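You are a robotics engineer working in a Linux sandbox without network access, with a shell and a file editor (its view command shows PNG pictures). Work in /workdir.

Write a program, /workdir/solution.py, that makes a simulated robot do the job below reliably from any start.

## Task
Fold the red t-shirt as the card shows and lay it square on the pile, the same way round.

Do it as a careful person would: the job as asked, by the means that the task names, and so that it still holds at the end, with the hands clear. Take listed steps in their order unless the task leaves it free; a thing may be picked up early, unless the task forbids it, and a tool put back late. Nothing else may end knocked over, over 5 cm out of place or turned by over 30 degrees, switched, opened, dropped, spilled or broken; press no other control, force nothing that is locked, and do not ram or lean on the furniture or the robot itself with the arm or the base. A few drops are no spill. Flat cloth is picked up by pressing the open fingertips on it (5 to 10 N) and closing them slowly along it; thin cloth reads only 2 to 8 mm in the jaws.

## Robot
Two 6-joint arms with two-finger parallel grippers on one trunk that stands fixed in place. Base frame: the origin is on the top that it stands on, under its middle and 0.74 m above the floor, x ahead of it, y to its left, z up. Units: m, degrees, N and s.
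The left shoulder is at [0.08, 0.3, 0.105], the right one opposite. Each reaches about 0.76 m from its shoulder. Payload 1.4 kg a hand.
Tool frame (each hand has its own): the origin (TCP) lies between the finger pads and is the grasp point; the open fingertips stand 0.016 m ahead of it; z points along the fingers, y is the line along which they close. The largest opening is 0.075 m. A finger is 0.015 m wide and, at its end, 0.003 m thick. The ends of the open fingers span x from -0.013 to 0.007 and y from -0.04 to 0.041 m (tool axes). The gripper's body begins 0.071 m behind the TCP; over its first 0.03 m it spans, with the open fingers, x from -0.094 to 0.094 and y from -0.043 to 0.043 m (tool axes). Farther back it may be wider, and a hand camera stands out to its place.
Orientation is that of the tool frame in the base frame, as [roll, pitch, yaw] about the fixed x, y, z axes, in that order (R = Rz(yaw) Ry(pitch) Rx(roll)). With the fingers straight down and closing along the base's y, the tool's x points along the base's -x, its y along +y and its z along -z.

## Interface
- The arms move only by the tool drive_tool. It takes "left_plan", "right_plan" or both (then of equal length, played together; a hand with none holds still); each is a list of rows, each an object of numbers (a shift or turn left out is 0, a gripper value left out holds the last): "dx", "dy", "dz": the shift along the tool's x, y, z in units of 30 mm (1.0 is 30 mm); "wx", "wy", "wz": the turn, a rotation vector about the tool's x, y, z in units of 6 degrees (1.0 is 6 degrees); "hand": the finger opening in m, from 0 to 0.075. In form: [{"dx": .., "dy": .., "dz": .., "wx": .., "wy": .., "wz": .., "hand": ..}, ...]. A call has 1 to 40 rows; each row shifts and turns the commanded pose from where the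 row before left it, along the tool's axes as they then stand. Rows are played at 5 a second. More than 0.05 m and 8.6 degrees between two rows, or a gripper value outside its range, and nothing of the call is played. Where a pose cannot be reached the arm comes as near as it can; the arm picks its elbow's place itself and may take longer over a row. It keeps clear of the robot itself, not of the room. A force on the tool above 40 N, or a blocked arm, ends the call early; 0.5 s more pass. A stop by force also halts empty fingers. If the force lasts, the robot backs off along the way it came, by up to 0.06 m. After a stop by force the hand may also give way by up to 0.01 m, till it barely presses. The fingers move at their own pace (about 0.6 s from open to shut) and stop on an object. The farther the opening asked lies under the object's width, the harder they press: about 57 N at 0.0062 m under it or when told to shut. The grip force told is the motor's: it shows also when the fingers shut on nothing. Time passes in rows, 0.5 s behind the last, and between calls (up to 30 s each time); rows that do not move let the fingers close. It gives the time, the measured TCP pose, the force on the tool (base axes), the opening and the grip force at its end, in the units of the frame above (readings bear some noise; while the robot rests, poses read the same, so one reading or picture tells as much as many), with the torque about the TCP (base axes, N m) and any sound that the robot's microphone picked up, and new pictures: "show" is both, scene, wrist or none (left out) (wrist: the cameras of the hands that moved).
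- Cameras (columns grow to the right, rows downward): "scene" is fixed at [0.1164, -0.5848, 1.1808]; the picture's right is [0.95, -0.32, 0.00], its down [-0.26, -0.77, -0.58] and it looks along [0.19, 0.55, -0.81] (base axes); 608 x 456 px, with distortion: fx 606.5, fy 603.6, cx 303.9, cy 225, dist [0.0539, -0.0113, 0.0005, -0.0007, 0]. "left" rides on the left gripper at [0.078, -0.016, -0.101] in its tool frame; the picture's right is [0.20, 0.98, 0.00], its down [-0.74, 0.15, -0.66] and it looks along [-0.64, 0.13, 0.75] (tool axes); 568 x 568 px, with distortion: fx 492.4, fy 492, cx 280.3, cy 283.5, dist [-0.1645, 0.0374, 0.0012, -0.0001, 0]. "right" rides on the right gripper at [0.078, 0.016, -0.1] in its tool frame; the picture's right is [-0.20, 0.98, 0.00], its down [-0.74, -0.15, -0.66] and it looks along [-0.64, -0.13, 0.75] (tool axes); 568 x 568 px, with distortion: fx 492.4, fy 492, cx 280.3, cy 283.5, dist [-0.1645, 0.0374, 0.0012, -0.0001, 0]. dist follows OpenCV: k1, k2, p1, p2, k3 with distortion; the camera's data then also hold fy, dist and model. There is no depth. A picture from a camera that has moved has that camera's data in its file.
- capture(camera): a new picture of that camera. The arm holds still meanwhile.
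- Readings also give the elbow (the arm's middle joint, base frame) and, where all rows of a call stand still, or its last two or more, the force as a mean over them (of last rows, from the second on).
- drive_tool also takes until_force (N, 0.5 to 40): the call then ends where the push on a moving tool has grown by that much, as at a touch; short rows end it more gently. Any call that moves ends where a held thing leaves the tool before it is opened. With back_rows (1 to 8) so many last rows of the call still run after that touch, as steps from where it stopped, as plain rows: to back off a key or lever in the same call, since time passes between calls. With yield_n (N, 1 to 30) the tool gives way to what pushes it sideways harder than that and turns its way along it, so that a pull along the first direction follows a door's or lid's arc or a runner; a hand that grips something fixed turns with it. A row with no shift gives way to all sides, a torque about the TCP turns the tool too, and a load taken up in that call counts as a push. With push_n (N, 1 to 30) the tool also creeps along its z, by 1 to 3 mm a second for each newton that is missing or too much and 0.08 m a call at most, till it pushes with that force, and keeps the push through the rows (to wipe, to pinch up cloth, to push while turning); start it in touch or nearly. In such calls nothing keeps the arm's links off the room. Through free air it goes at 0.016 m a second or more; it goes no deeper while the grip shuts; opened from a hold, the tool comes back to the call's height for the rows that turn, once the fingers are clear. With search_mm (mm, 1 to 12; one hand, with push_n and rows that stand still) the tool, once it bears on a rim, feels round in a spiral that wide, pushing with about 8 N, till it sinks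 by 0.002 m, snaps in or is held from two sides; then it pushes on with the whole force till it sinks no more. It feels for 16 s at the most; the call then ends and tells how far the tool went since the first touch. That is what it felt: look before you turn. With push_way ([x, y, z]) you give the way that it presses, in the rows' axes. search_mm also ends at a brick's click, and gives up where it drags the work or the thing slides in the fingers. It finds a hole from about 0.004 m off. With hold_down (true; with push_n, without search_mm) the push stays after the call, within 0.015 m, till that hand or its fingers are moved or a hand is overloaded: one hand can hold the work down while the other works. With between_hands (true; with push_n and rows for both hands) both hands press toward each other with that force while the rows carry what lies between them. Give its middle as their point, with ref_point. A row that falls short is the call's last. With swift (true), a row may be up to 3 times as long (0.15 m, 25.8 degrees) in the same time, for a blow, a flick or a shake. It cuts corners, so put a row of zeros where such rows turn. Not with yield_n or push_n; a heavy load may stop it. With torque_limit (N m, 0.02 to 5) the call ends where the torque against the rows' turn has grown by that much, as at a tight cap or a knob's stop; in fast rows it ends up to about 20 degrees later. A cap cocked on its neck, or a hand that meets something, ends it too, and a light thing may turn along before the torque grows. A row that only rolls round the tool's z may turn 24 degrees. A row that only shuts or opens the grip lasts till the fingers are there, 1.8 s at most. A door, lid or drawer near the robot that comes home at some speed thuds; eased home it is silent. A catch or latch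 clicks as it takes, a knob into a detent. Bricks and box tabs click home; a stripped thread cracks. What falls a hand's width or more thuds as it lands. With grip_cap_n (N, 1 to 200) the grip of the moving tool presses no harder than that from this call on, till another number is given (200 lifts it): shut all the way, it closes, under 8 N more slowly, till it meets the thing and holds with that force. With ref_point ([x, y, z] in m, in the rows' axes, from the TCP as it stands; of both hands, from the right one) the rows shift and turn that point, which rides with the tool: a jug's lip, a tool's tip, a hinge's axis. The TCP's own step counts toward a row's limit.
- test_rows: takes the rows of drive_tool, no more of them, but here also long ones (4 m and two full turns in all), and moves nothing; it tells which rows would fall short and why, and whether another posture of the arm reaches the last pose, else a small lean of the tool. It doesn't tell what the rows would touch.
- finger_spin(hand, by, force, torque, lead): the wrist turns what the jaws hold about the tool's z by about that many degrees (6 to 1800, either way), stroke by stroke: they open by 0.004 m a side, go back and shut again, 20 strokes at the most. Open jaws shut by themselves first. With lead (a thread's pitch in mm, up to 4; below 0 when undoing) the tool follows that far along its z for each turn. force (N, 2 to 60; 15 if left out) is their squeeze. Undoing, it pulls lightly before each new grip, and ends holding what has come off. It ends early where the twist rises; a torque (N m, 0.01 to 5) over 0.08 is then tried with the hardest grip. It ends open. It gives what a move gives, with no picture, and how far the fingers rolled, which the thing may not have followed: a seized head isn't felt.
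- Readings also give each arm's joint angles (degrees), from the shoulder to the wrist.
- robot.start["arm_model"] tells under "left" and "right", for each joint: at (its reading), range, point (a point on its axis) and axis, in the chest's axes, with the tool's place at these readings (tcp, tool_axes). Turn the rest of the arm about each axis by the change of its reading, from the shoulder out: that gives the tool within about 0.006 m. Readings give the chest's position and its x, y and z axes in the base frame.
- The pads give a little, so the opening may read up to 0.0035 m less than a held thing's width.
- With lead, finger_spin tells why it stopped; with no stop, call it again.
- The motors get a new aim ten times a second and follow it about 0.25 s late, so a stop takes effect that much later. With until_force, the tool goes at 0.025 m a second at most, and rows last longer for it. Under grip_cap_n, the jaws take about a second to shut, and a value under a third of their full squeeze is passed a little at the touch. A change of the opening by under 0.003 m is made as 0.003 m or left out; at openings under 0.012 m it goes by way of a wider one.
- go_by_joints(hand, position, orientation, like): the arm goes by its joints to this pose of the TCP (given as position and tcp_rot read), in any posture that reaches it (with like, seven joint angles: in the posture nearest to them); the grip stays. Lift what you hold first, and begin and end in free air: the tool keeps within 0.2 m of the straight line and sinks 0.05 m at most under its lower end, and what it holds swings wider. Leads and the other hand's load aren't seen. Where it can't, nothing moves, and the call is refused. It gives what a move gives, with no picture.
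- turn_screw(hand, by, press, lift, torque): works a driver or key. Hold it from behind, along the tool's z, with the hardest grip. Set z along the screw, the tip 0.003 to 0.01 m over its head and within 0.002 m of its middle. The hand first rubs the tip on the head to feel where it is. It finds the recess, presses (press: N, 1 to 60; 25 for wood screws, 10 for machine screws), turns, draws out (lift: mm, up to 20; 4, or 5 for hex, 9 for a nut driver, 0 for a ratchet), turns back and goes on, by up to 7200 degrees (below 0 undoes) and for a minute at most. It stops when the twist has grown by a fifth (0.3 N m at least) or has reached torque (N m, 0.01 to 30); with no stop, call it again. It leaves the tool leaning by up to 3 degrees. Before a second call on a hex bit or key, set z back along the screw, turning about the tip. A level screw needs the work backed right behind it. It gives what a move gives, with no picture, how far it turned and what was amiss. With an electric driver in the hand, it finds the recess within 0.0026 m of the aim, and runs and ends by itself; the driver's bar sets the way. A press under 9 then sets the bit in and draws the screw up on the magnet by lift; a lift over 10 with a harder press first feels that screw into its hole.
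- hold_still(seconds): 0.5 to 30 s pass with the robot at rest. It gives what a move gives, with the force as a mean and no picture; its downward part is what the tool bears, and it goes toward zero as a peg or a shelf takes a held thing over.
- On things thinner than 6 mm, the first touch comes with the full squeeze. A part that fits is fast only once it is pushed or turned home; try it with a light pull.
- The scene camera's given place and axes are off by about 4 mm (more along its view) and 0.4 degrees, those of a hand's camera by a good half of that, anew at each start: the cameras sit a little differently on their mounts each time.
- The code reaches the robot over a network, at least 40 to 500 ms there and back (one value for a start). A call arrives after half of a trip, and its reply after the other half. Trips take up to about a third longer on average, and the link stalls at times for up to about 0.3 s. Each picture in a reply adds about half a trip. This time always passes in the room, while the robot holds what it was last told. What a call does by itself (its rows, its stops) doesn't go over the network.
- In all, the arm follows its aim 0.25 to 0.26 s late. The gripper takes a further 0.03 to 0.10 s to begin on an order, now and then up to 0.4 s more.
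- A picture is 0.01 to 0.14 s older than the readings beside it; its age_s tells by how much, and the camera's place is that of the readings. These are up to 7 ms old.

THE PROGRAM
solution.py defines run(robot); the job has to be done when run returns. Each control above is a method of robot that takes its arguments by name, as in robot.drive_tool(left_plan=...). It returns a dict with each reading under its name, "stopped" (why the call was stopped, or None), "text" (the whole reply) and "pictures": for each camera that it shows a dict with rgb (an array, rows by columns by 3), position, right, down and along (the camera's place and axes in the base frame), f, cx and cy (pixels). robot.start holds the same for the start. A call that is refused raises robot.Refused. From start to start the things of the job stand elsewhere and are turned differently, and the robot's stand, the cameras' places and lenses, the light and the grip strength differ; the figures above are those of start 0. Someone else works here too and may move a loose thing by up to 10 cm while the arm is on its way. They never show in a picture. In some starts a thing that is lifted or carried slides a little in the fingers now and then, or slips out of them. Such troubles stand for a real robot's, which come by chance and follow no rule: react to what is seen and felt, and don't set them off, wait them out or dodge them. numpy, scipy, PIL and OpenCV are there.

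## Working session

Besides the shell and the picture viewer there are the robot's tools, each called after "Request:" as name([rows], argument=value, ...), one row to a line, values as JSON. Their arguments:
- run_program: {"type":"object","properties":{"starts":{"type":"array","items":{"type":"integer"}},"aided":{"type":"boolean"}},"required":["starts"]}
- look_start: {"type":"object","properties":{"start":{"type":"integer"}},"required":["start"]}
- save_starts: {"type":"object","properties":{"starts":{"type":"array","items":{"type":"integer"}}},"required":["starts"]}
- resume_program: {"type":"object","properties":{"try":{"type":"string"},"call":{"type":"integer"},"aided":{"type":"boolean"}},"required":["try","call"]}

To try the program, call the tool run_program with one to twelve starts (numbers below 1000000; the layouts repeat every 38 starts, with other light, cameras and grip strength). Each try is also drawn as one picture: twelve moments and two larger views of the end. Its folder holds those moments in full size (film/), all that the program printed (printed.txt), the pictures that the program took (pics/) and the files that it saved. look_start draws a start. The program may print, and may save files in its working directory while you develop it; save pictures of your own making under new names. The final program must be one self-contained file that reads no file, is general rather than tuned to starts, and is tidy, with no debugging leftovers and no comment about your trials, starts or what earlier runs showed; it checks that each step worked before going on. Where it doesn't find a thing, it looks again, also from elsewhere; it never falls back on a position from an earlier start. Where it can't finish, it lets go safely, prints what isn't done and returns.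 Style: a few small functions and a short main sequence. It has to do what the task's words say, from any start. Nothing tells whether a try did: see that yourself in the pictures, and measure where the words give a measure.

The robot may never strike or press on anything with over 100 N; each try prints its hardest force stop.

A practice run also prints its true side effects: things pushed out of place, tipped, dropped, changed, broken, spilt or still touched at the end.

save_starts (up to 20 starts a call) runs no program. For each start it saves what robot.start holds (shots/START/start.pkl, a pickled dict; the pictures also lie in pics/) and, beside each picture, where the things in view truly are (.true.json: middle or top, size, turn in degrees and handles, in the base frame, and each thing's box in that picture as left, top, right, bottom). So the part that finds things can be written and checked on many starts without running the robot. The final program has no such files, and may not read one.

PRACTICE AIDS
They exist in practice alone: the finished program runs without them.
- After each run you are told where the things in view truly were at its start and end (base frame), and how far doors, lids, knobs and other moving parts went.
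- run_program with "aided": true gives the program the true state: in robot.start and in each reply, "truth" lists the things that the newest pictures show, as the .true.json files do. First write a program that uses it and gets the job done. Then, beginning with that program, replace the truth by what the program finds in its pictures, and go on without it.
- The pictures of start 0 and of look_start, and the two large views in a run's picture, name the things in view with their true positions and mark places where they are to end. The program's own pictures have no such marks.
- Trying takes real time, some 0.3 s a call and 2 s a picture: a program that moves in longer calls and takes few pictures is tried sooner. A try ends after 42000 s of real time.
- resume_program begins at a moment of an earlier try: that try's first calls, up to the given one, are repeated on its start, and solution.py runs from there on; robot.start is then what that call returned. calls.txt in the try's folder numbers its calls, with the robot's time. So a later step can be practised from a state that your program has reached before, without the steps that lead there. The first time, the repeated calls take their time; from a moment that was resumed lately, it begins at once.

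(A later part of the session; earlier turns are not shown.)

```bash
cd /workdir/dev; cat parts/g_moves.py harness.py
```

```text
# ----------------------------------------------------------------------------------------------------- looking

def close_views(arms, room, target, count):
    hand = nearer_hand(target)
    return arms.tour(hand, view_postures(room, hand, target, count))


def wide_views(arms, postures):
    return [view for hand in HANDS for view in arms.tour(hand, mirrored(hand, postures))]


def find(arms, room, views, test, z):
    """The shape of a shirt, with more looks where the views miss it or cut it off."""
    try:
        shape = Shape(views, test, z, doubt=0.1)
    except Failed:
        views = views + wide_views(arms, np.r_[TABLE_VIEWS, ROOM_VIEWS])
        shape = Shape(views, test, z, doubt=0.3)
    for _ in range(3):
        blind = shape.rim[at(depth_in(shape.unseen), shape.rim) > -0.008]
        if len(blind) < 3:
            break
        views = views + close_views(arms, room, blind[len(blind) // 2], 1)
        shape = Shape(views, test, z, doubt=0.1)
    return shape


def survey(arms, room, z=0.004):
    return find(arms, room, wide_views(arms, TABLE_VIEWS), is_red, z)


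def inspect(arms, room, near, test, z):
    """The shape of a folded shirt, seen from right above it."""
    for _ in range(3):
        shape = find(arms, room, close_views(arms, room, vec(*near[:2], z), 3), test, z)
        if norm(shape.centre[:2] - near[:2]) < 0.05:
            break
        near = shape.centre
    return shape


def find_packet(arms, room, near, under=0.0):
    shirt = inspect(arms, room, near, is_red, under + 0.012)
    return shirt, *packet_frame(shirt, near[2])


def find_pile(arms, room, near):
    room.set_pile(pile_frame(inspect(arms, room, near, is_blue, 0.035)))


# ---------------------------------------------------------------------------------------------- handling cloth

def press_on(arms, shirt, path, opening, force):
    """Sets the open fingertips on the path's first point, unless the shirt has been moved."""
    if path.cost.max() > 150:
        raise Failed("the hands cannot make the next move")
    arms.travel({hand: arms.solve(hand, *goal) for hand, goal in path.step(0).goals.items()}, opening, show="wrist")
    if shirt.strayed([arms.view(hand) for hand in path.hands]) > 0.2:
        raise Missed("the shirt has been moved")
    arms.go(path.step(1, 0.03, speed=0.2), path.step(1, 0.002, rows=2), path.step(1, rows=1, press=force))


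def pinch(arms, shirt, path, opening=0.036, force=6):
    press_on(arms, shirt, path, opening, force)
    arms.go(Step(dict.fromkeys(path.hands), 0), path.step(1, 0.02, rows=2))
    if not all(map(arms.holds, path.hands)):
        raise Missed("the fingers shut on no cloth")


def carry(arms, path, first, last, speed):
    arms.go(*path.steps(first, last, speed))
    if not all(map(arms.holds, path.hands)):
        raise Failed("the cloth slipped out of the fingers")


def let_go(arms, path, opening=0.02):
    arms.go(Step(dict.fromkeys(path.hands), opening), path.step(-2, speed=0.08), path.step(-1))
    arms.park()


def tighten(arms, path, k, lag):
    """Draws the hands apart at a point of the path until the cloth holds them back; returns their distance."""
    for width in np.arange(arms.span() + 0.015, 0.55, 0.015):
        arms.go(path.step(k, width=width, speed=0.2))
        if width - arms.span() > lag:
            break
    return arms.span()


def hang_and_lay(arms, room, shirt, grips, yaw, lay, opening=0.036, slack=15, lag=0.015):
    """Pinches the shirt at grips, lets it hang from a taut edge and lays it down along lay."""
    path = plan_hang(room, grips, yaw, lay, slack)
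    pinch(arms, shirt, path, opening)
    carry(arms, path, 2, 4, 0.2)
    path = plan_hang(room, grips, yaw, narrowed(lay, tighten(arms, path, 3, lag) - 0.002), spins=path.spins)
    for first, last, speed in ((4, 5, 0.1), (5, 6, 0.1), (6, -2, 0.13)):
        carry(arms, path, first, last, speed)
    let_go(arms, path)
    return path.tips[-3]


def fold_over(arms, room, shirt, points, inward, land, speed, lean):
    """Pinches the shirt's edge near two points and folds it over; land tells where the held cloth goes."""
    edge = np.array([shirt.edge(point, inward) for point in points])
    tips = arc(edge + BITE * inward, land(edge + BITE * inward))
    tips[0] = edge + 0.01 * inward
    path = plan_fold(room, tips, bearing(inward) + 90, lean)
    pinch(arms, shirt, path)
    carry(arms, path, 2, 5, speed)
    carry(arms, path, 5, -2, speed)
    let_go(arms, path)


def slide(arms, room, shirt, start, goal):
    """Presses the open fingertips on the packet's middle and slides it over the table."""
    way = slide_way(room, start, goal)
    path = min((plan(room, (hand,), level(way)[:, None], way[:, 2:] + 90, 0, 90) for hand in HANDS),
               key=lambda option: option.cost.sum())
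    press_on(arms, shirt, path, 0.075, 5)
    arms.go(*path.steps(2, -2, 0.08, spin=40, press=5))
    arms.go(path.step(-3, 0.04), path.step(-1))
    arms.park()


def put_down(arms, room):
    """Lays whatever the hands hold up on free table, lets go and parks them."""
    poses = {hand: arms.pose(hand) for hand in HANDS}
    lifted = [hand for hand in HANDS if arms.holds(hand) and poses[hand][0][2] > 0.05]
    for z in (0.25, 0.04) if lifted else ():
        spots = {hand: room.middle + vec(0, 0.12 * SIDE[hand] * (len(lifted) - 1), z) for hand in lifted}
        with suppress(Failed):
            arms.go(Step({hand: (spots[hand], poses[hand][1]) if hand in lifted else PARKED for hand in HANDS},
                         speed=0.15))
    low = {hand: (level(tip) + HOVER * UP, axes) for hand in HANDS for tip, axes in [arms.pose(hand)] if tip[2] < HOVER}
    with suppress(Failed):
        arms.go(Step(dict.fromkeys(HANDS), 0.04), Step(low, speed=0.15))
    with suppress(Failed):
        arms.park()


@contextmanager
def may_miss(arms, room):
    """Lets go after a missed hold, so that the step can be tried again."""
    try:
        yield
    except Missed as trouble:
        print("Looking again:", trouble)
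        put_down(arms, room)


def persistent(step):
    """Repeats a step, which begins with a look, while it misses its hold."""
    def tries(arms, room, *known):
        for _ in range(3):
            with may_miss(arms, room):
                return step(arms, room, *known)
        raise Failed("the fingers got no hold of the shirt")
    return tries




# ==== development harness (not part of the final program) ====
import os as _os, pickle as _pickle, sys as _sys, time as _time, traceback as _tb
_KNOWN = {h + '_' + k for h in HANDS for k in ('position', 'tcp_rot', 'contact_force', 'mean force', 'ft_torque', 'opening', 'grasp_force', 'joint angles', 'elbow')} | {'time_s', 'chest position', 'chest axes'}
_LOG = []; _FILE = [None]; _STATE = {}
def note(*a):
    if _FILE[0] is None: _FILE[0] = open('notes.txt', 'w')
    print(*[np.round(x, 3).tolist() if isinstance(x, (np.ndarray, float, np.floating)) else x for x in a], file=_FILE[0], flush=True)
def _pack(v): return {**v, 'rgb': cv2.imencode('.png', v['rgb'])[1], 'unhidden': None}
class Spy:
    def __init__(s, robot): s.r = robot; s.start = robot.start; s.Refused = robot.Refused; s.n = 0
    def drive_tool(s, **k):
        f = _sys._getframe(2); names = []
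        while f and len(names) < 4:
            if not f.f_code.co_name.startswith(('<', '_')): names.append(f.f_code.co_name)
            f = f.f_back
        if names[0] in _STATE.get('scene', ()): k['show'] = 'both' if k['show'] == 'wrist' else 'scene'
        t = _time.time(); r = s.r.drive_tool(**k); s.n += 1; A = _STATE['arms']; A.reply = r
        hands = [h for h in HANDS if h + '_plan' in k]
        extra = [l[:220] for l in r['text'].split('\n') if l and l.split(':')[0].strip() not in _KNOWN and 'joints allow' not in l and 'so far' not in l]
        note('#%d' % s.n, '<'.join(names[:3]), 't=%.0f real=%.0f rows=%d%s' % (r['time_s'], _time.time() - t, len(k[hands[0] + '_plan']), 'S' * k['swift']),
             *['%s%s e%s F%s o%.4f' % (h[0], np.round(A.pose(h)[0] * 1e3).astype(int).tolist(), np.round((A.pose(h)[0] - posed(h, A.q[h], A.errors[h])[0]) * 1e3).astype(int).tolist(), np.round(r[h + '_contact_force']).astype(int).tolist(), r[h + '_opening']) for h in hands], *extra)
        if extra: print('#%d' % s.n, names[:2], *[e[:150] for e in extra])
        _LOG.append(dict(n=s.n, names=names, time=r['time_s'], truth=r.get('truth'), pics={c: _pack(A.view(c) if c in HANDS else p) for c, p in r['pictures'].items()},
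                         tips={h: A.pose(h) for h in HANDS}, state=_pickle.dumps({a: getattr(A, a) for a in ('q', 'sent', 'way', 'push', 'errors')})))
        return r
_init = Arms.__init__
def _spied(s, robot): _STATE['arms'] = s; _init(s, Spy(robot))
Arms.__init__ = _spied
def save():
    A = _STATE['arms']
    _pickle.dump(dict(log=_LOG, unhidden=A.unhidden, errors=A.errors, **{k: v for k, v in _STATE.items() if k != 'arms'}), open('log.pkl', 'wb'))
def start_no(): return int(_os.getcwd().split('start')[-1].split('_')[0])
def resumed(robot, run):
    A = Arms(robot); D = _pickle.load(open(f'/workdir/runs/{run}/log.pkl', 'rb'))
    e = min(D['log'], key=lambda l: abs(l['time'] - robot.start['time_s'])); print('resumed at', e['n'], e['names'], e['time'], robot.start['time_s'])
    for k, v in _pickle.loads(e['state']).items(): setattr(A, k, v)
    A.unhidden = D['unhidden']; A.robot.n = e['n']; return A, D
```

```bash
cd /workdir/dev; cat parts/h_job.py
```

```text
# ----------------------------------------------------------------------------------------------------- the job

def far_corners(room, shirt, held):
    """Two corners of a crumpled shirt that lie far apart, other than its collar and the pair held last."""
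    points, outward, _ = shirt.tips()
    if len(points) < 2:
        points, outward = along(shirt.rim, 0.05)
    pairs = np.stack(np.broadcast_arrays(points[:, None], points), 2)
    apart = norm(points[:, None] - points)
    doubt = room.crowding(points[:, None], 0.015) / 30
    if shirt.mask.sum() * CELL ** 2 < 0.05:
        tail = at(depth_in(shirt.depth > 0.05), points).argmin()
        doubt += apart[tail] < 0.05
    worth = apart - least_strain(pairs[:, :, None]) / 300 - (apart < 0.1)
    if held is not None:
        again = norm(level(points[:, None] - held)).min(1) < 0.07
        worth -= again[:, None] & again
    first = (worth.max(1) - doubt).argmax()
    both = [first, (worth[first] - doubt).argmax()]
    return points[both], outward[both]


def lay_by_corners(arms, room, shirt, held):
    corners, outward = far_corners(room, shirt, held)
    order = left_first(corners[None])
    grips, yaw = (corners - 0.018 * outward)[order], bearing(outward)[order]
    return hang_and_lay(arms, room, shirt, grips, yaw, open_lay(room, grips, yaw), opening=0.045, slack=45, lag=0.025)


def lay_by_hem(arms, room, shirt, hem):
    inward, yaw = toward(hem[2]), hem[2] + 90
    grips = np.array([shirt.edge(point, inward) + 0.01 * inward for point in put(hem, [(0, 0.13), (0, -0.13)])])
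    grips = grips[left_first(grips[None])]
    return hang_and_lay(arms, room, shirt, grips, yaw, flat_lay(room, grips, yaw))


def spread_out(arms, room):
    """Hangs the shirt from far corners until its hem shows, and lays it flat by the hem."""
    held, by_hem = None, 0
    for _ in range(10):
        shirt = survey(arms, room)
        frames = by_hem and flat_frames(shirt)
        if frames:
            return shirt, *frames
        hem, miss = shirt.fit(end_of(0.11, BODY))
        with may_miss(arms, room):
            by_hem = by_hem + 1 if miss < 0.25 and by_hem < 2 else 0
            held = lay_by_hem(arms, room, shirt, hem) if by_hem else lay_by_corners(arms, room, shirt, held)
    raise Failed("the shirt would not lie flat")


def lay_over(arms, room, shirt, hem, collar, side):
    """Hangs the shirt from the line of a side fold and lays it on its other face, with that side folded in."""
    inward = toward(np.array([collar[2] + 180, hem[2]]))[::side]
    edge = np.array([shirt.edge(*line) for line in zip(first_grips(hem, collar, side), inward)])
    grips = edge + np.array([[0.02], [0.01]])[::side] * inward
    yaw = np.array([collar[2], hem[2] + 90])[::side]
    hang_and_lay(arms, room, shirt, grips, yaw, put(room.strips[side][1], laying_sideways(side)))


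@persistent
def turn_flat_shirt(arms, room):
    """Spreads the shirt and turns it over once; returns the side that is folded in and whether it is face down."""
    shirt, hem, collar = spread_out(arms, room)
    side = min(room.strips, key=lambda s: room.strips[s][0] + first_cost(room, hem, collar, s))
    lay_over(arms, room, shirt, hem, collar, side)
    return side, shows_print(shirt)


def fold_sides(arms, room, side, face_down):
    """Turns the shirt over till it is face down with one side folded in well, then folds in the other side."""
    for _ in range(6):
        shirt = survey(arms, room)
        pose, collar = half_frames(shirt, side)
        off_middle = -side * local(pose, collar)[1]
        with may_miss(arms, room):
            if face_down and abs(off_middle) < 0.02:
                return fold_second_side(arms, room, shirt, pose, side, np.clip(off_middle, -0.003, 0.003))
            border = shirt.extreme(pose, (0, -side), x=(0.02 - LENGTH, 0.06 - LENGTH))[1]
            lay_over(arms, room, shirt, shifted(pose, -LENGTH, border + side * BODY), collar, side)
            face_down = not face_down
    raise Failed("the collar would not come to the middle")


def fold_second_side(arms, room, shirt, pose, side, wider):
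    """Folds the hem's corner and the sleeve over; returns the pose of the strip."""
    hem = shirt.extreme(pose, (-1, -side), x=(-1, -0.3)) + vec(0.018)
    cuff = shirt.extreme(pose, (0.3, -side), x=(-0.25, 1)) + vec(-0.018, side * 0.01)
    line = -side * (STRIP + 2 * wider + 0.002)

    def land(points):
        return put(pose, local(pose, points) * [1, -1, 1] + vec(0, 2 * line, 0.008))

    fold_over(arms, room, shirt, put(pose, [hem, cuff]), toward(pose[2] + 90 * side), land, 0.1, 0.9)
    return shifted(pose, 0, -side * wider)


@persistent
def fold_hem(arms, room, near):
    """Folds the hem up to the collar; returns the pose of the packet."""
    shirt = survey(arms, room, 0.006)
    hem, miss = shirt.fit(end_of(LENGTH - 0.04, STRIP), shifted(near, -LENGTH), (0.03, 0.03, 8))
    if miss > 0.5 or np.abs(local(hem, shirt.rim)[:, 1]).max() > STRIP + 0.03:
        raise Failed("the sides are not folded in straight")
    corners = np.array([shirt.extreme(hem, (-1, side), x=(-1, 0.1)) - vec(0, 0.022 * side) for side in (1, -1)])
    top = shirt.extreme(hem, (1, 0))[0]
    land = put(hem, (corners - corners.mean(0)) * [0, 1, 0] + vec(top - 0.025 - BITE, 0, 0.02))
    fold_over(arms, room, shirt, put(hem, corners), toward(hem[2]), lambda _: land, 0.13, 0.45)
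    return shifted(hem, top - PILE_SIZE[0] / 2)


def bring(arms, room, near, goal, within):
    """Slides the packet until it lies within (distance, angle) of the goal; returns its shape, pose and size."""
    for _ in range(5):
        shirt, near, size = find_packet(arms, room, near)
        if norm(near[:2] - goal[:2]) < within[0] and abs(wrap(near[2] - goal[2])) < within[1]:
            return shirt, near, size
        with may_miss(arms, room):
            slide(arms, room, shirt, near, goal)
            near = goal
    raise Failed("the folded shirt would not slide into place")


@persistent
def turn_packet_over(arms, room, near, end):
    """Lifts the packet by its fold and lays it down with the collar on top."""
    shirt, pose, size = bring(arms, room, near, near, (0.04, 20))
    inward = toward(pose[2])
    grips = np.array([shirt.edge(point, inward) for point in put(pose, [(-size[0] / 2, y) for y in (0.068, -0.068)])])
    way = ((0.14, 0.23), (0.11, 0.19), (0.04, 0.155), (-0.02, 0.095), (-0.07, 0.035), (-0.09, 0.014))
    tips = np.r_[[grips + x * inward + z * UP for x, z in ((0.012, 0.001), (0.042, 0.1), (0.072, 0.23))],
                 put(end, [[(x, y, z) for y in (-0.068, 0.068)] for x, z in way])]
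    tips = tips[:, left_first(tips[:1])]
    path = plan(room, HANDS, tips, heading(tips), lean=1.0)
    pinch(arms, shirt, path, 0.05, 8)
    for first, last, speed in ((2, 5, 0.12), (5, 7, 0.1), (7, -2, 0.1)):
        carry(arms, path, first, last, speed)
    let_go(arms, path, 0.025)


def draw_onto_pile(arms, room, shirt, pose, size, direction):
    """Lifts the packet by the edge next to the pile, draws it across the pile and lowers it."""
    half, inward = half_size(size, direction), toward(pose[2] + direction)
    edge = shirt.edge(level(pose) - half * inward, inward)
    way = ((0.125, 0.12), (0.045, 0.12), (0.015, 0.095), (0.003, 0.075), (0, 0.064))
    tips = np.r_[[edge + 0.018 * inward + 0.001 * UP, edge + 0.04 * inward + 0.108 * UP],
                 put(shifted(room.pile, 0, 0, direction), [(x + 0.027 - half, 0, z) for x, z in way])]
    yaw = direction + 90 + room.pile[2] + wrap(pose[2] - room.pile[2]) * (np.arange(len(tips)) < 2)
    path = plan(room, (nearer_hand(room.pile),), tips[:, None], yaw[:, None], 0, 0)
    pinch(arms, shirt, path, 0.06, 8)
    for first, last, speed in ((2, 4, 0.1), (4, 5, 0.07), (5, -2, 0.07)):
        carry(arms, path, first, last, speed)
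    let_go(arms, path, 0.025)


def lay_on_pile(arms, room, near):
    for _ in range(4):
        start, direction = climb_start(room, near)
        shirt, near, size = bring(arms, room, near, start, (0.01, 4))
        if not shows_print(shirt):
            raise Failed("the folded shirt does not lie with its front on top")
        before = room.pile
        find_pile(arms, room, before)
        if norm(room.pile[:2] - before[:2]) < 0.01 and abs(wrap(room.pile[2] - before[2])) < 4:
            with may_miss(arms, room):
                return draw_onto_pile(arms, room, shirt, near, size, direction)
    raise Failed("the folded shirt could not be taken onto the pile")


def flaws(arms, room):
    """What is wrong with the shirt on the pile."""
    _, pose, size = find_packet(arms, room, room.pile, PILE_TOP)
    corners = local(room.pile, put(pose, box(*size)))[:, :2]
    checks = {"its size differs from the pile's": np.abs(size - PILE_SIZE).max() > 0.017,
              "its edges are off the pile's": np.abs(corners - box(*PILE_SIZE)).max() > 0.025}
    return [flaw for flaw, found in checks.items() if found]


def explore(arms):
    """Calibrates the arms, charts the room and chooses the places to work at."""
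    arms.park()
    views, pairs = calibrate(arms)
    room = arms.room = Room(views, pairs)
    find_pile(arms, room, room.pile)
    room.strips = {side: strip_place(room, side) for side in (1, -1)}
    return room


def fold_and_stack(arms, room):
    side, face_down = turn_flat_shirt(arms, room)
    strip = fold_sides(arms, room, side, face_down)
    packet = fold_hem(arms, room, strip)
    before, after = flip_places(room, packet)
    bring(arms, room, packet, before, (0.03, 15))
    turn_packet_over(arms, room, before, after)
    lay_on_pile(arms, room, after)


def run(robot):
    arms = Arms(robot)
    try:
        room = explore(arms)
        for _ in range(ATTEMPTS):
            try:
                fold_and_stack(arms, room)
                break
            except Failed as trouble:
                print("Putting the shirt down:", trouble)
                put_down(arms, room)
        else:
            raise Failed("the shirt is not folded and on the pile")
        print("The shirt is on the pile.", *["Not right: " + flaw + "." for flaw in flaws(arms, room)])
    except Failed as trouble:
        print("Not done:", trouble)
```

```bash
cd /workdir/dev; cat parts/e_plan.py parts/d_room.py
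```

```text
# ---------------------------------------------------------------------------------------------------- planning

HOVER = 0.09
DETOURS = grid([0.2, 0.5, 0.8], [0, -25, 25], [0, -20], [0, -20, 20], [0, -30], [0], [0])
LEANS = grid(np.arange(-40, 100, 8), np.arange(-36, 37, 12))


@dataclass
class Path:
    """Tips and axes of the hands: above the cloth, on it, along their way, and twice on leaving it."""
    hands: tuple
    tips: np.ndarray
    axes: np.ndarray
    spins: list
    cost: np.ndarray

    def step(self, k, lift=0.0, width=None, **options):
        tips = narrowed(self.tips[k], width) if width else self.tips[k]
        return Step(dict(zip(self.hands, zip(tips + lift * UP, self.axes[k]))), **options)

    def steps(self, first, last, speed, spin=60, press=0):
        return [self.step(k, speed=speed, spin=spin, press=press) for k in range(len(self.tips))[first:last]]


def narrowed(pairs, width):
    middle = pairs.mean(-2, keepdims=True)
    return middle + unit(pairs - middle) * width / 2


def heading(pairs):
    """For each of a row of pairs of points, the direction from the second to the first."""
    return np.unwrap(bearing(pairs[:, 0] - pairs[:, 1]), period=360)[:, None]


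def nearer_hand(point):
    return "left" if point[1] > 0 else "right"


def stretch(hand, points):
    """Rough cost of a hand being too far out, too near its foot or behind the trunk."""
    foot, flat, z = BASE[hand][:2], points[..., :2], np.minimum(points[..., 2], 0.2)
    return (excess(norm(flat - foot) - 0.45 - z / 2, 0.075) + excess(0.2 + z / 4 - norm(flat - foot), 0.03)
            + excess(0.16 - off_line(np.zeros(2), foot, flat), 0.03))


def strain(pairs):
    """Rough cost of the worst of a row of (left, right) places of the hands."""
    left, right, a, b = level(pairs[..., 0, :]), level(pairs[..., 1, :]), level(BASE["left"]), level(BASE["right"])

    def parts(p, q, r, s):
        return np.cross(q - p, r - p)[..., 2] * np.cross(q - p, s - p)[..., 2] < 0

    apart = np.minimum(off_line(left, b, right), off_line(right, a, left))
    return (stretch("left", pairs[..., 0, :]) + stretch("right", pairs[..., 1, :])
            + excess(np.minimum(0.22, norm(left - right)) - apart, 0.035)
            + 50 * (parts(a, left, b, right) & parts(b, right, a, left))).max(-1)


def least_strain(pairs):
    return np.minimum(strain(pairs), strain(pairs[..., ::-1, :]))


def left_first(pairs):
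    """The slice that gives each hand the points of a row of pairs that suit it."""
    return slice(None, None, 1 if strain(pairs) < strain(pairs[:, ::-1]) else -1)


def risk(room, centres):
    """Cost of an arm's balls being near the robot or the room."""
    return excess(0.03 - own_gap(centres), 0.012) + np.minimum(excess(0.025 - room.clearance(centres), 0.01), 60)


def rated(room, hand, tips, axes):
    """Joint angles, balls and cost of poses."""
    q, margin = joints_for(hand, tips, axes)
    centres = balls(hand, q)
    return q, centres, excess(12 - margin, 5) + risk(room, centres)


def postures(room, hand, tips, yaw, wish, spins):
    """Axes, balls, cost and roll for each spin of the fingers, each point of a path and each lean of the hand."""
    out = np.unwrap(bearing(tips - BASE[hand]), period=360)
    wanted = np.unwrap(yaw, period=360) - out
    wanted = wrap(wanted[1] + spins[:, None]) + wanted - wanted[1]
    roll = np.clip(wanted, -105, 105)
    leans = toward(out - 90)[:, None] * LEANS[:, :1] + toward(out)[:, None] * LEANS[:, 1:]
    axes = turn(leans) @ tool(out + roll)[:, :, None]
    axes[:, 1] = tool(yaw[1] + spins[:, None], np.linspace(-44, 44, len(LEANS)))
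    q, centres, cost = rated(room, hand, tips[:, None], axes)
    care = np.where(tips[:, 2] < 0.1, 4, 0.5) + 8 * (np.arange(len(tips)) == 1)
    cost += (1 - dot(axes[..., 2], wish[:, None])) * care[:, None]
    cost += ((wanted - roll) ** 2 * care / 4000 + (wrap(2 * spins[:, None]) / 60) ** 2 / len(tips))[..., None]
    return axes, centres, cost, q[..., 5]


def smoothest(axes, cost, roll):
    """Indices of the spin and of the leans that make the cheapest smooth path."""
    fingers, total, back = axes[..., 2], cost[:, 0], []
    for k in range(1, cost.shape[1]):
        bend = np.abs(1 - fingers[:, k] @ np.swapaxes(fingers[:, k - 1], 1, 2))
        ways = total[:, None] + 20 * bend ** 1.5 + 100 * (np.abs(roll[:, k, :, None] - roll[:, k - 1, None]) > 120)
        back.append(ways.argmin(-1))
        total = ways.min(-1) + cost[:, k]
    spin, *leans = np.unravel_index(total.argmin(), total.shape)
    for best in back[::-1]:
        leans.insert(0, best[spin, leans[0]])
    return spin, np.arange(len(leans)), leans


def clash(a, b):
    return excess(0.03 - gap(a, b), 0.012)


def plan(room, hands, tips, yaw, lean=0.45, slack=15, spins=None):
    """Finds the hands' orientations along tips (point, hand), which begin on the cloth and end where it is let go.

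    The fingers close across yaw, give or take slack, and at the end they lean back toward where they came from.
    """
    back = lean * unit(level(tips[-1] - tips[-2]))
    out = tips[-1] + 0.03 * unit(UP + back) + 0.006 * unit(back)
    yaw = np.pad(yaw + 0 * tips[..., 0], ((1, 2), (0, 0)), "edge")
    tips = np.r_[[tips[0] + HOVER * UP], tips, [out, out + 0.07 * UP]]
    inward = level(tips[:, ::-1] - tips)
    wish = unit(inward) * np.clip((0.24 - norm(inward)) * 3.5, 0, 0.45)[..., None] - UP
    wish[-4:-1] -= back
    spins = spins or [grid(np.arange(-slack, slack + 1, 15), [0, 180]).sum(1)] * len(hands)
    axes, centres, cost, roll = zip(*[postures(room, hand, tips[:, i], yaw[:, i], unit(wish[:, i]), spins[i])
                                      for i, hand in enumerate(hands)])
    picks, total = list(map(smoothest, axes, cost, roll)), 0
    for i in (0, 1, 0) * (len(hands) - 1):
        other = centres[1 - i][picks[1 - i]]
        if clash(centres[i][picks[i]], other).sum() > 0.1:
            picks[i] = smoothest(axes[i], cost[i] + clash(centres[i], other[:, None]), roll[i])
        total = clash(centres[i][picks[i]], other)
    return Path(hands, tips, np.stack([a[pick] for a, pick in zip(axes, picks)], 1),
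                [s[[pick[0]]] for s, pick in zip(spins, picks)], total + sum(c[pick] for c, pick in zip(cost, picks)))


def detours(room, starts, goals):
    """For both hands, joint angles to pass on the way to their goals, so as to keep off the room and each other."""
    vias, centres, cost, share = [], [], [], np.linspace(0, 1, 6)[1:, None]
    for hand in HANDS:
        start, goal = starts[hand], goals.get(hand, starts[hand])
        options = DETOURS if hand in goals else DETOURS[:1]
        via = np.clip(start + (goal - start) * options[:, :1] + options[:, 1:], LOW + 1, HIGH - 1)[:, None]
        centres.append(balls(hand, np.concatenate([start + (via - start) * share, via + (goal - via) * share], 1)))
        cost.append((risk(room, centres[-1]) + excess(0.12 - centres[-1][..., :2, 2].min(-1), 0.02)).sum(1)
                    + norm(options[:, 1:]) / 10 + np.abs(options[:, 0] - 0.5))
        vias.append(via[:, 0])
    left, right = [np.argsort(c)[:20] for c in cost]
    total = cost[0][left, None] + cost[1][right] + clash(centres[0][left, None], centres[1][right]).sum(-1)
    i, j = np.unravel_index(total.argmin(), total.shape)
    return {hand: via for hand, via in zip(HANDS, (vias[0][left[i]], vias[1][right[j]])) if hand in goals}


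def view_postures(room, hand, target, count):
    """Joint angles from which a hand's camera looks down on the target from different sides."""
    slant, side, spin, far = grid(np.arange(0, 57, 8), np.arange(0, 360, 30), np.arange(0, 360, 15), [0.35, 0.4]).T
    mount, ray = vec(0.081, -0.016 * SIDE[hand], -0.117), unit(vec(-0.45, 0.1 * SIDE[hand], 0.88))
    axes = turn(toward(side), slant) @ tool(spin) @ turn(unit(np.cross(ray, UP)), np.degrees(np.arccos(ray[2])))
    eyes = target - far[:, None] * (axes @ ray)
    tips = eyes - axes @ mount
    q, _, cost = rated(room, hand, tips, axes)
    cost += slant / 10 + 15 * (0.4 - far) + excess(0.16 - tips[:, 2], 0.02)
    chosen = []
    for _ in range(count):
        chosen.append(cost.argmin())
        cost += 4 * np.exp(-(norm(eyes - eyes[chosen[-1]]) / 0.12) ** 2)
    return q[chosen]


# -------------------------------------------------------------------------------------------------------- room

PILE_SIZE, PILE_TOP, LOW_THING, CARD_HEIGHT = (0.22, 0.18), 0.042, 0.09, 0.27
PILE_OUTLINE = [(-0.104, 0.081), (-0.104, -0.081), (0.092, -0.081), (0.106, -0.05), (0.095, -0.025), (0.092, 0),
                (0.095, 0.025), (0.106, 0.05), (0.092, 0.081), (-0.104, 0.081)]


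def cloud(views, pairs):
    """The places in space of the matched spots."""
    points = []
    for i, j, a, b in pairs:
        a, b, base = unit(a @ views[i]["axes"].T), unit(b @ views[j]["axes"].T), views[j]["eye"] - views[i]["eye"]
        normal = np.cross(a, b)
        sine = norm(normal) + 1e-9
        far_a, far_b = [dot(np.cross(base, ray), normal) / sine ** 2 for ray in (b, a)]
        good = (np.abs(normal @ base) < 0.004 * far_a * sine) & (sine > 0.08) & (far_a > 0.1) & (far_b > 0.1)
        points.append(views[i]["eye"] + a[good] * far_a[good, None])
    points = np.concatenate(points)
    return points[cKDTree(points).query_ball_point(points, 0.025, return_length=True) > 7]


def table_test(views, shirt):
    """A test for the colour that the table has round the shirt, in each hand's camera."""
    ring, colour = (-0.07 < shirt.depth) & (shirt.depth < -0.03), {}
    for hand in HANDS:
        charts = [from_above(view, np.dstack([*tints(view, 2), view["unhidden"] & ~is_red(view)]), 0)[ring]
                  for view in views if view["hand"] == hand]
        colour[hand] = np.median(np.concatenate([chart[chart[:, 3] > 0.99, :3] for chart in charts]), 0)

    def is_table(view):
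        red, blue, green = [tint - usual for tint, usual in zip(tints(view, 2), colour[view["hand"]])]
        return (np.abs(red) < 0.15) & (np.abs(blue) < 0.25) & (green > -1.0)

    return is_table


def card_heights(points):
    """A chart of the standing card, a tent whose front is the steep plane that most points lie on."""
    points = points[points[:, 2] < CARD_HEIGHT]
    if len(points) < 50:
        return np.zeros(CELLS.shape[:2])
    a, b, c = points[np.random.default_rng(0).integers(len(points), size=(3, 300))]
    normals = unit(np.cross(b - a, c - a))
    on = (np.abs(normals @ points.T - dot(normals, a)[:, None]) < 0.008) & (np.abs(np.abs(normals[:, 2:]) - 0.35) < 0.2)
    front = points[on[on.sum(1).argmax()]]
    if len(front) < 50:
        return np.zeros(CELLS.shape[:2])
    normal = np.linalg.svd(front - front.mean(0), full_matrices=False)[2][-1]
    normal *= np.sign(normal[2])
    run = normal[2] / norm(normal[:2])
    foot = np.r_[(front.mean(0) + unit(level(normal)) * run * front[:, 2].mean())[:2], bearing(-normal)]
    left, right = np.percentile(local(foot, front)[:, 1], [0.5, 99.5]) + [-0.035, 0.035]
    x, y, _ = np.moveaxis(local(foot, CELLS), -1, 0)
    heights = np.clip(CARD_HEIGHT - (np.abs(x - CARD_HEIGHT * run) - 0.01) / run, 0, CARD_HEIGHT)
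    return heights * ((left < y) & (y < right))


class Room:
    """Charts of the distance to anything but free table (clear) and to what stands on the table (space)."""

    def __init__(self, views, pairs):
        shirt = Shape(views, is_red, 0.01, doubt=0.2)
        yes, no = votes(views, table_test(views, shirt), 0)
        points = cloud(views, pairs)
        card = card_heights(points[(points[:, 2] > 0.01) & (at(shirt.depth, points) < -0.03)])
        x, y = CELLS[..., 0], np.abs(CELLS[..., 1])
        robot = (np.hypot(x, y) < 0.05) | ((x < 0.1) & (np.abs(y - 0.3) < 0.1))
        free = ((yes > no + 0.5) | (shirt.depth > -0.03)) & (card == 0) & ~robot
        self.free = largest(depth_in(depth_in(free) > 0.02) > -0.02, shirt.mask + 1e-6)
        hull = cv2.convexHull(cv2.findNonZero(self.free.astype(np.uint8)))
        table = cv2.fillPoly(np.zeros(x.shape, np.uint8), [hull], 1) > 0
        things = table & ~self.free & (no > 1) & (depth_in(robot) < -0.03) & (depth_in(card > 0) < -0.02)
        blue = Shape(views, is_blue, 0.02, doubt=1)
        self.fixed = np.maximum(card, LOW_THING * (things & (blue.depth < -0.06)))
        self.middle = shirt.centre
        self.set_pile(np.r_[blue.centre[:2], 0])

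    def set_pile(self, pile):
        under = (np.abs(local(pile, CELLS)[..., :2]) < np.divide(PILE_SIZE, 2)).all(-1)
        height = np.maximum(self.fixed, PILE_TOP * under)[::5, ::5, None]
        self.space = ndimage.distance_transform_edt(height <= 5 * CELL * np.arange(45), 5 * CELL)
        self.pile, self.clear = pile, depth_in(self.free & ~under)

    def crowding(self, points, margin):
        """Cost of points that have less than margin of free table round them, summed over the last axis."""
        return ((np.clip(margin - at(self.clear, points), 0, 0.12) / 0.025) ** 2).sum(-1)

    def clearance(self, centres):
        """How far the balls of a hand, without its fingers, and of its arm stay from the table and what is on it."""
        centres = centres[..., 4:24, :]
        cells = np.rint((centres * [-1, -1, 1] + [CORNER, CORNER, 0]) / (5 * CELL)).astype(int)
        cells = np.moveaxis(np.clip(cells, 0, np.array(self.space.shape) - 1), -1, 0)
        return (np.minimum(self.space[tuple(cells)], centres[..., 2]) - RADII[4:24]).min(-1)
```

```bash
cd /workdir/dev; cat parts/f_shirt.py parts/c_see.py
```

```text
# ------------------------------------------------------------------------------------------- the shirt's shapes

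# Length, half the body's width, half the folded width, and how much cloth a pinch at an edge takes.
LENGTH, BODY, STRIP, BITE = 0.44, 0.155, 0.09, 0.022
NECK = [(-0.05, -0.14), (-0.012, -0.058), (0, -0.05), (-0.008, 0), (0, 0.05), (-0.012, 0.058), (-0.05, 0.14)]
HALF_FOLDED = [(-0.19, -0.14), (-0.197, -0.18), (-0.115, -0.225), *NECK[:-1], (-0.03, STRIP),
               (-LENGTH, STRIP), (-LENGTH, -0.135), (-0.19, -0.14)]


def sided(outline, side):
    """An outline of a shirt whose left side (1) is folded in, for either side."""
    return (np.array(outline) * [1, side])[::side]


def end_of(depth, half_width):
    """The outline of a square end at the origin, with its two sides."""
    return [(depth, half_width), (0, half_width), (0, -half_width), (depth, -half_width)]


def shows_print(shirt):
    return shirt.holes.sum() * CELL ** 2 > 0.001


def flat_frames(shirt):
    """Poses of the hem and of the collar of a shirt that lies spread out, or None if it doesn't."""
    hem, miss = shirt.fit(end_of(0.17, BODY))
    length = shirt.extreme(hem, (1, 0), y=(-0.08, 0.08))[0]
    collar, neck_miss = shirt.fit(NECK, shifted(hem, length), (0.012, 0.03, 10))
    if miss < 0.4 and neck_miss < 0.5 and 0.28 < length < 0.47:
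        return hem, shifted(collar, 0, -local(hem, collar)[1] / 2)
    return None


def half_frames(shirt, side):
    """A half-folded shirt's pose, going by its folded edge, and the pose of its collar."""
    pose, miss = shirt.fit(sided(HALF_FOLDED, side))
    if miss > 0.55:
        raise Failed("the first side is not folded in straight")
    pose = shirt.fit(sided([(-0.04, STRIP), (-LENGTH, STRIP), (-LENGTH, 0)], side), pose, (0.02, 0.02, 5))[0]
    top = shirt.extreme(pose, (1, 0), y=(-0.08, 0.08))[0]
    return pose, shirt.fit(sided(NECK[:-1], side), shifted(pose, top), (0.012, 0.035, 12))[0]


def packet_frame(shirt, angle):
    """Pose and size of a folded shirt whose collar points roughly along angle."""
    pose, size = np.r_[shirt.centre[:2], angle], PILE_SIZE
    for within in (30, 6):
        pose, miss = shirt.fit(box(*size), pose, (0.015, 0.015, within))
        low, high = np.percentile(local(pose, CELLS[shirt.mask])[:, :2], [2, 98], axis=0)
        pose, size = shifted(pose, *(low + high) / 2), (high - low) / 0.96
    if miss > 0.6 or np.abs(size - PILE_SIZE).max() > 0.04:
        raise Failed("the folded shirt is not square or not of the pile's size")
    return pose, size


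def collar_marks(pile, pose):
    """How strongly dark seams show where the collar of a folded shirt at this pose would be."""
    patch, total = put(pose, grid(np.arange(0.04, 0.08, CELL), np.arange(-0.045, 0.045, CELL))), 0
    for view in pile.views:
        seams = np.abs(tints(view, 2)[2] - tints(view, 7)[2]) * view["unhidden"]
        total = total + at(from_above(view, np.dstack([seams, view["unhidden"]]), PILE_TOP), patch).sum(0)
    return total[0] / (total[1] + 1)


def pile_frame(pile):
    pose = pile.fit(PILE_OUTLINE)[0]
    pose = max(pose, shifted(pose, 0, 0, 180), key=lambda way: collar_marks(pile, way))
    pose, miss = pile.fit(PILE_OUTLINE, pose, (0.015, 0.015, 8))
    if miss > 0.5:
        raise Failed("the pile was not made out")
    return pose


# ------------------------------------------------------------------------------------------- where to work on it

PLACES = grid(np.arange(0.1, 0.56, 0.015), np.arange(-0.39, 0.4, 0.015), np.arange(-180, 180, 7.5))
CLIMB_GAP = 0.04


def arc(start, end):
    """The way of points that are folded over from start to end."""
    t = np.linspace(0, np.pi, 7)[:, None, None]
    rise = 0.42 * norm(end - start)[:, None] * np.sin(t)
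    return start + (end - start) * (t / (2 * np.pi) + (1 - np.cos(t)) / 4) + rise * UP


def laying(length, far):
    """Distance from its end point, and height, along the way of a hand that lays down a hanging cloth.

    The hand starts at far; if that is less than the cloth's length, the rest is laid as a pleat.
    """
    near = 0.125 + (length - far) / 2
    slope = [(far - 0.55 * length, 0.45 * length)]
    if far < length:
        slope = [(near, length - 0.9 * (far - near)), (near - 0.02, 0.06)]
    between = ((far + slope[0][0]) / 2, (length + slope[0][1]) / 2 - 0.005)
    return np.array([(far, length + 0.06), (far, length - 0.015), between, *slope, (0.04, 0.03), (0, 0.007)])


def laying_back(end, length, far, width):
    """The (left, right) places of hands that lay a cloth down along -x."""
    return np.array([[(end + x, y, z) for y in (width / 2, -width / 2)] for x, z in laying(length, far)])


def laying_sideways(side):
    """The (left, right) places of hands that lay a shirt down by the line of its first fold."""
    way = laying(STRIP + 0.24, STRIP + 0.29)
    way[0, 1] -= 0.03
    ends = (-0.017 - BITE, BITE - LENGTH)[::side]
    return np.array([[(x, side * (STRIP - y), z) for x in ends] for y, z in way])


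def on_trunk(x, half_width):
    """For all places, the cost of a rectangle of cloth being near the trunk."""
    trunk = -dot(turn(UP, -PLACES[:, 2]), level(PLACES)[:, None])
    return excess(0.08 - norm(trunk - np.clip(trunk, (x[0], -half_width, 0), (x[1], half_width, 0))), 0.015)


def cheapest(rough, exact):
    """The least cost of all places, and that place. The exact cost is added for those of least rough cost."""
    guess, found = rough.copy(), []
    for _ in range(7):
        k = guess.argmin()
        extra = 0.5 * exact(PLACES[k]).cost.sum()
        found.append((rough[k] + extra, k))
        apart = np.hypot(norm(PLACES[:, :2] - PLACES[k, :2]) / 0.04, wrap(PLACES[:, 2] - PLACES[k, 2]) / 12)
        guess = np.maximum(guess, rough + extra * np.exp(-apart ** 2))
    return min(found)[0], PLACES[min(found)[1]]


def plan_fold(room, tips, yaw, lean):
    return plan(room, HANDS, tips[:, left_first(tips)], yaw, lean)


def plan_hang(room, grips, yaw, lay, slack=15, spins=None):
    """A path that lifts the shirt by its grips, spreads the hands above the start of lay, and goes along that."""
    halfway = level(0.65 * grips + 0.35 * lay[0]) + lay[0, 0, 2] / 2 * UP
    loose = min(norm(grips[0] - grips[1]), norm(lay[0, 0] - lay[0, 1]))
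    tips = np.r_[[grips], narrowed(np.array([halfway, lay[0]]), loose), lay]
    return plan(room, HANDS, tips, yaw + heading(tips) - heading(tips)[0], slack=slack, spins=spins)


def strip_place(room, side):
    """Where to lay the shirt with this side folded in, so that the other folds can be made there."""
    lay, outline = laying_sideways(side), along(sided(HALF_FOLDED, side), 0.11)[0]
    edge = np.array([(0.015 - LENGTH, -side * (BODY - 0.012), 0), (-0.125, -side * 0.225, 0)])
    hem = np.array([(0.012 - LENGTH, y, 0) for y in (0.072, -0.072)])
    second, last = arc(edge, edge * [1, -1, 1] - vec(0, 2 * side * STRIP)), arc(hem, hem * [0, 1, 1] + (-0.03, 0, 0.018))
    rough = (2 * room.crowding(put(PLACES, outline), 0.02) + 6 * room.crowding(put(PLACES, edge), 0.04)
             + on_trunk((-LENGTH, 0), STRIP) + strain(put(PLACES, lay[[0, -2, -1]]))
             + least_strain(put(PLACES, second[[0, -1]])) + 0.4 * least_strain(put(PLACES, last[::3])))
    return cheapest(rough, lambda place: plan_fold(room, put(place, last), place[2] + 90, 0.45))


def first_grips(hem, collar, side):
    """The (left, right) points on the line of the first fold."""
    return np.stack([put(collar, (-0.03, -side * (STRIP + 0.005))), put(hem, (0, -side * STRIP))][::side], -2)


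def first_cost(room, hem, collar, side):
    grips = first_grips(hem, collar, side)
    return 2 * strain(grips[..., None, :, :]) + room.crowding(grips, 0.06)


def flat_lay(room, grips, yaw):
    """The hands' way to lay the shirt flat by its hem, with a pleat where the table is short."""
    found = []
    for length in (0.41, 0.365, 0.32):
        lay = laying_back(BITE - length, LENGTH - BITE, length - BITE, 0.26)
        hems = np.c_[put(PLACES, (-length, 0))[:, :2], PLACES[:, 2]]
        onward = [cost + first_cost(room, hems, PLACES, side) for side, (cost, _) in room.strips.items()]
        rough = (strain(put(PLACES, lay[[0, -2, -1]])) + on_trunk((-length, 0), BODY) + np.min(onward, 0)
                 + 0.5 * room.crowding(put(PLACES, [*NECK[::2], (-length, BODY), (-length, -BODY)]), 0.02)
                 + 0.1 * room.crowding(put(PLACES, [(-0.15, 0.22), (-0.15, -0.22)]), 0))
        cost, place = cheapest(rough, lambda place: plan_hang(room, grips, yaw, put(place, lay)))
        found.append((cost + excess(LENGTH - length, 0.05), put(place, lay)))
    return min(found, key=lambda option: option[0])[1]


def open_lay(room, grips, yaw):
    """The hands' way to lay the shirt down by its cuffs, so that they can reach its hem afterwards."""
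    lay, hem = laying_back(-0.28, 0.28, 0.33, 0.455), put(PLACES, [(0, BODY), (0, -BODY)])
    lay[0, :, 2] = 0.4
    rough = (strain(put(PLACES, lay[[0, -2, -1]])) + on_trunk((-0.28, 0), 0.22)
             + room.crowding(hem, 0.07) + 2 * least_strain(hem[:, None]) + 3 * room.crowding(put(PLACES, lay[-1]), 0.05)
             + room.crowding(put(PLACES, grid([-0.056, -0.14, -0.224], [-0.15, -0.05, 0.05, 0.15])), 0))
    return put(cheapest(rough, lambda place: plan_hang(room, grips, yaw, put(place, lay), 45))[1], lay)


def packet_crowding(room, poses, margin=0.02):
    return room.crowding(put(poses, grid([-0.5, 0, 0.5], [-0.5, 0, 0.5]) * PILE_SIZE), margin)


def flip_places(room, packet):
    """Where the packet is to lie before and after it is turned over."""
    x, y, angle = grid(np.arange(0.3, 0.4, 0.015), np.arange(-0.15, 0.16, 0.025), [-160, 160]).T
    starts, ends = np.c_[x - 0.08, y, angle], np.c_[x, y, 0 * x]
    cost = (packet_crowding(room, starts) + packet_crowding(room, ends + (0.015, 0, 0)) + ((x - 0.39) / 0.05) ** 2
            + (y / 0.12) ** 2 + 5 * norm(starts[:, :2] - packet[:2]) + np.abs(wrap(angle - packet[2])) / 90)
    return starts[cost.argmin()], ends[cost.argmin()]


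def half_size(size, direction):
    """Half a packet's extent along one of its four directions."""
    return np.abs(toward(direction)[..., :2]) @ size / 2


def climb_start(room, packet):
    """The packet's place beside the pile, and the direction (in the pile's frame) in which that lies."""
    direction, aside = grid([90, -90, 0, 180], np.arange(-0.08, 0.081, 0.01)).T
    far = 2 * half_size(PILE_SIZE, direction) + CLIMB_GAP
    places = put(room.pile, toward(direction) * far[:, None] + toward(direction + 90) * aside[:, None])
    starts, hand = np.c_[places[:, :2], room.pile[2] + 0 * far], nearer_hand(room.pile)
    cost = (packet_crowding(room, starts) + stretch(hand, places) + (aside / 0.02) ** 2
            + 10 * (direction == 0) + 30 * (direction == 180)
            + 100 * (off_line(level(room.pile), level(packet), places) < 0.12))
    return starts[cost.argmin()], direction[cost.argmin()]


def slide_way(room, start, goal):
    """Poses by which a packet gets to the goal without brushing anything."""
    change = np.r_[(goal - start)[:2], wrap(goal[2] - start[2])]
    vias = grid(np.arange(-0.12, 0.13, 0.02), np.arange(-0.12, 0.13, 0.02), [0, 0.5, 1])
    vias = np.c_[vias[:, :2] + change[:2] / 2, vias[:, 2] * change[2]][:, None]
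    share = np.linspace(0, 1, 5)[1:, None]
    ways = start + np.concatenate([0 * vias, vias * share, vias + (change - vias) * share], 1)
    effort = ((np.diff(ways, axis=1) * [30, 30, 0.03]) ** 2).sum((1, 2))
    return ways[(packet_crowding(room, ways).sum(1) + effort).argmin()]


# ------------------------------------------------------------------------------------------------------ vision

CELL, CORNER = 0.002, 0.85
CELLS = np.stack(np.meshgrid(CORNER - CELL * np.arange(475), CORNER - CELL * np.arange(850), [0.0], indexing="ij"),
                 -1)[:, :, 0].astype(np.float32)


def at(chart, points):
    """A table chart's values in the cells under the points."""
    row, column = [np.clip(((CORNER - points[..., k]) / CELL + 0.5).astype(int), 0, chart.shape[k] - 1) for k in (0, 1)]
    return chart[row, column]


def depth_in(mask):
    """Distance of each cell from the mask's border, negative outside."""
    inside, outside = [cv2.distanceTransform(m.astype(np.uint8), cv2.DIST_L2, 5) for m in (mask, ~mask)]
    return (np.maximum(inside - 0.5, 0) - np.maximum(outside - 0.5, 0)) * CELL


def from_above(view, image, z):
    """An image of a view, charted onto the level plane at height z."""
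    ray = (CELLS + (z * UP - view["eye"]).astype(np.float32)) @ view["axes"].astype(np.float32)
    x, y = [ray[..., k] / np.maximum(ray[..., 2], 1e-3) for k in (0, 1)]
    k1, k2, p1, p2, _ = map(float, view["dist"])
    r = np.minimum(x * x + y * y, 1.2)
    bulge = 1 + k1 * r + k2 * r * r
    column = view["cx"] + view["f"] * (x * bulge + 2 * p1 * x * y + p2 * (r + 2 * x * x))
    row = view["cy"] + view["fy"] * (y * bulge + p1 * (r + 2 * y * y) + 2 * p2 * x * y)
    column, row = np.clip([column, row], -2, 2000).astype(np.float32)
    return cv2.remap(image.astype(np.float32), column, row, cv2.INTER_LINEAR)


def tints(view, blur=0.8):
    """Logarithms of red over green, blue over green, and green."""
    red, green, blue = np.moveaxis(np.log(cv2.GaussianBlur(view["rgb"], (0, 0), blur).astype(np.float32) + 4), -1, 0)
    return red - green, blue - green, green


def is_red(view):
    return tints(view)[0] > 0.45


def is_blue(view):
    red, blue, _ = tints(view)
    return (blue - red > 0.3) & (blue > -0.1)


def votes(views, test, z):
    """For each cell, how many views pass the test there and how many fail it."""
    tally = 0
    for view in views:
        passed = test(view)
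        tally = tally + from_above(view, np.dstack([passed, ~passed]) & view["unhidden"][..., None], z)
    return tally[..., 0], tally[..., 1]


class Shape:
    """The outline, at height z, of the largest thing that has the tested colour in the views."""

    def __init__(self, views, test, z, doubt=0.0):
        yes, no = votes(views, test, z)
        coloured = ndimage.binary_opening((yes > 0.5) & (no < 0.5 + doubt * yes))
        self.views, self.test, self.z, self.unseen = views, test, z, yes + no < 0.5
        self.mask = ndimage.binary_fill_holes(largest(coloured, yes))
        if self.mask.sum() * CELL ** 2 < 0.005:
            raise Failed("a shirt was not found")
        self.holes = self.mask & (yes < 0.5) & (no > 0.5)
        self.depth, self.centre = depth_in(self.mask), CELLS[self.mask].mean(0, dtype=float)
        cells = max(cv2.findContours(self.mask.astype(np.uint8), cv2.RETR_EXTERNAL, cv2.CHAIN_APPROX_NONE)[0], key=len)
        self.rim = ndimage.gaussian_filter1d(CELLS[cells[:, 0, 1], cells[:, 0, 0]].astype(float), 1.5, 0, mode="wrap")

    def inside(self, points):
        cells = [(CORNER - points[..., k]) / CELL for k in (0, 1)]
        return ndimage.map_coordinates(self.depth, cells, order=1, mode="nearest")

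    def strayed(self, views):
        """The share of the colour that newer views show near the shape, but well outside it."""
        yes = votes(views, self.test, self.z)[0]
        return yes[(-0.13 < self.depth) & (self.depth < -0.03)].sum() / (yes[self.depth > -0.13].sum() + 500)

    def edge(self, point, inward):
        """Where a line through the point, going inward, enters the shape."""
        line = point + np.arange(-0.04, 0.04, 0.001)[:, None] * inward
        within = self.inside(line) > 0
        if within[0] or not within.any():
            raise Failed("the shirt's edge is not where it should be")
        return line[within.argmax()]

    def extreme(self, pose, direction, x=(-1, 1), y=(-1, 1)):
        """The rim's farthest point in a direction, within the given ranges, all in the frame of a pose."""
        p = local(pose, self.rim)
        p = p[(x[0] < p[:, 0]) & (p[:, 0] < x[1]) & (y[0] < p[:, 1]) & (p[:, 1] < y[1])]
        if not len(p):
            raise Failed("the shirt is not where it should be")
        return p[dot(p, vec(*direction)).argmax()]

    def tips(self, radius=0.03):
        """The rim's corners and the directions in which they point."""
        cells = CELLS[self.mask]
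        round_ = [cells[near] for near in cKDTree(cells).query_ball_point(self.rim, radius)]
        share = np.array([len(near) for near in round_]) * CELL ** 2 / (np.pi * radius ** 2)
        share = ndimage.gaussian_filter1d(share, 2, mode="wrap")
        corners = np.flatnonzero((share == ndimage.minimum_filter1d(share, 31, mode="wrap")) & (share < 0.42))
        return self.rim[corners], unit(self.rim[corners] - [round_[k].mean(0) for k in corners]), share[corners]

    def misfit(self, poses, points, normals, scale=0.007):
        """From 0 where the outline lies on the rim to 1 where all of it is far off."""
        depths = self.inside(put(poses, np.array([points - 0.006 * normals, points + 0.006 * normals])))
        misses = (depths - [[0.006], [-0.006]]) ** 2
        return (misses / (misses + scale ** 2)).mean((-1, -2))

    def fit(self, outline, near=None, within=(0.1, 0.1, 30)):
        """The pose at which a piece of outline best lies on the rim, and its misfit."""
        points, normals = along(outline)
        if near is None:
            rim, outward = along(self.rim, 0.01)
            k = np.linspace(0, len(points) - 1, 9).astype(int)[1:-1]
            angles = (bearing(outward)[:, None] - bearing(normals[k])).ravel()
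            places = np.repeat(rim, len(k), 0) - dot(turn(UP, angles), np.tile(points[k], (len(rim), 1))[:, None])
            poses = np.c_[places[:, :2], angles]
        else:
            offsets = grid(*[np.linspace(-1, 1, 11)] * 3) * within
            poses = np.c_[put(near, offsets[:, :2])[:, :2], near[2] + offsets[:, 2]]
        middle = points.mean(0)
        poses[:, :2], points = put(poses, middle)[:, :2], points - middle
        poses = poses[np.argsort(self.misfit(poses, points, normals, 0.012))[:12]]
        for size in np.repeat([0.003, 0.0015, 0.0007], 3):
            tried = poses[:, None] + size * grid(*[[0, -1, 1]] * 3) * [1, 1, 400]
            miss = self.misfit(tried, points, normals)
            poses = tried[np.arange(len(poses)), miss.argmin(1)]
        return shifted(poses[miss.min(1).argmin()], *-middle[:2]), miss.min()


def along(corners, step=0.012):
    """Evenly spaced points and outward normals along a line of corners that runs anticlockwise."""
    corners = put((0, 0, 0), corners)
    way = np.r_[0, np.cumsum(norm(np.diff(corners, axis=0)))]
    marks = np.arange(step / 2, way[-1], step)
    behind, points, ahead = [np.stack([np.interp(marks + d, way, c) for c in corners.T], -1)
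                             for d in (-step / 2, 0, step / 2)]
    return points, np.cross(unit(ahead - behind), UP)


def box(length, width):
    return np.array([(1, -1), (1, 1), (-1, 1), (-1, -1), (1, -1)]) * (length / 2, width / 2)
```

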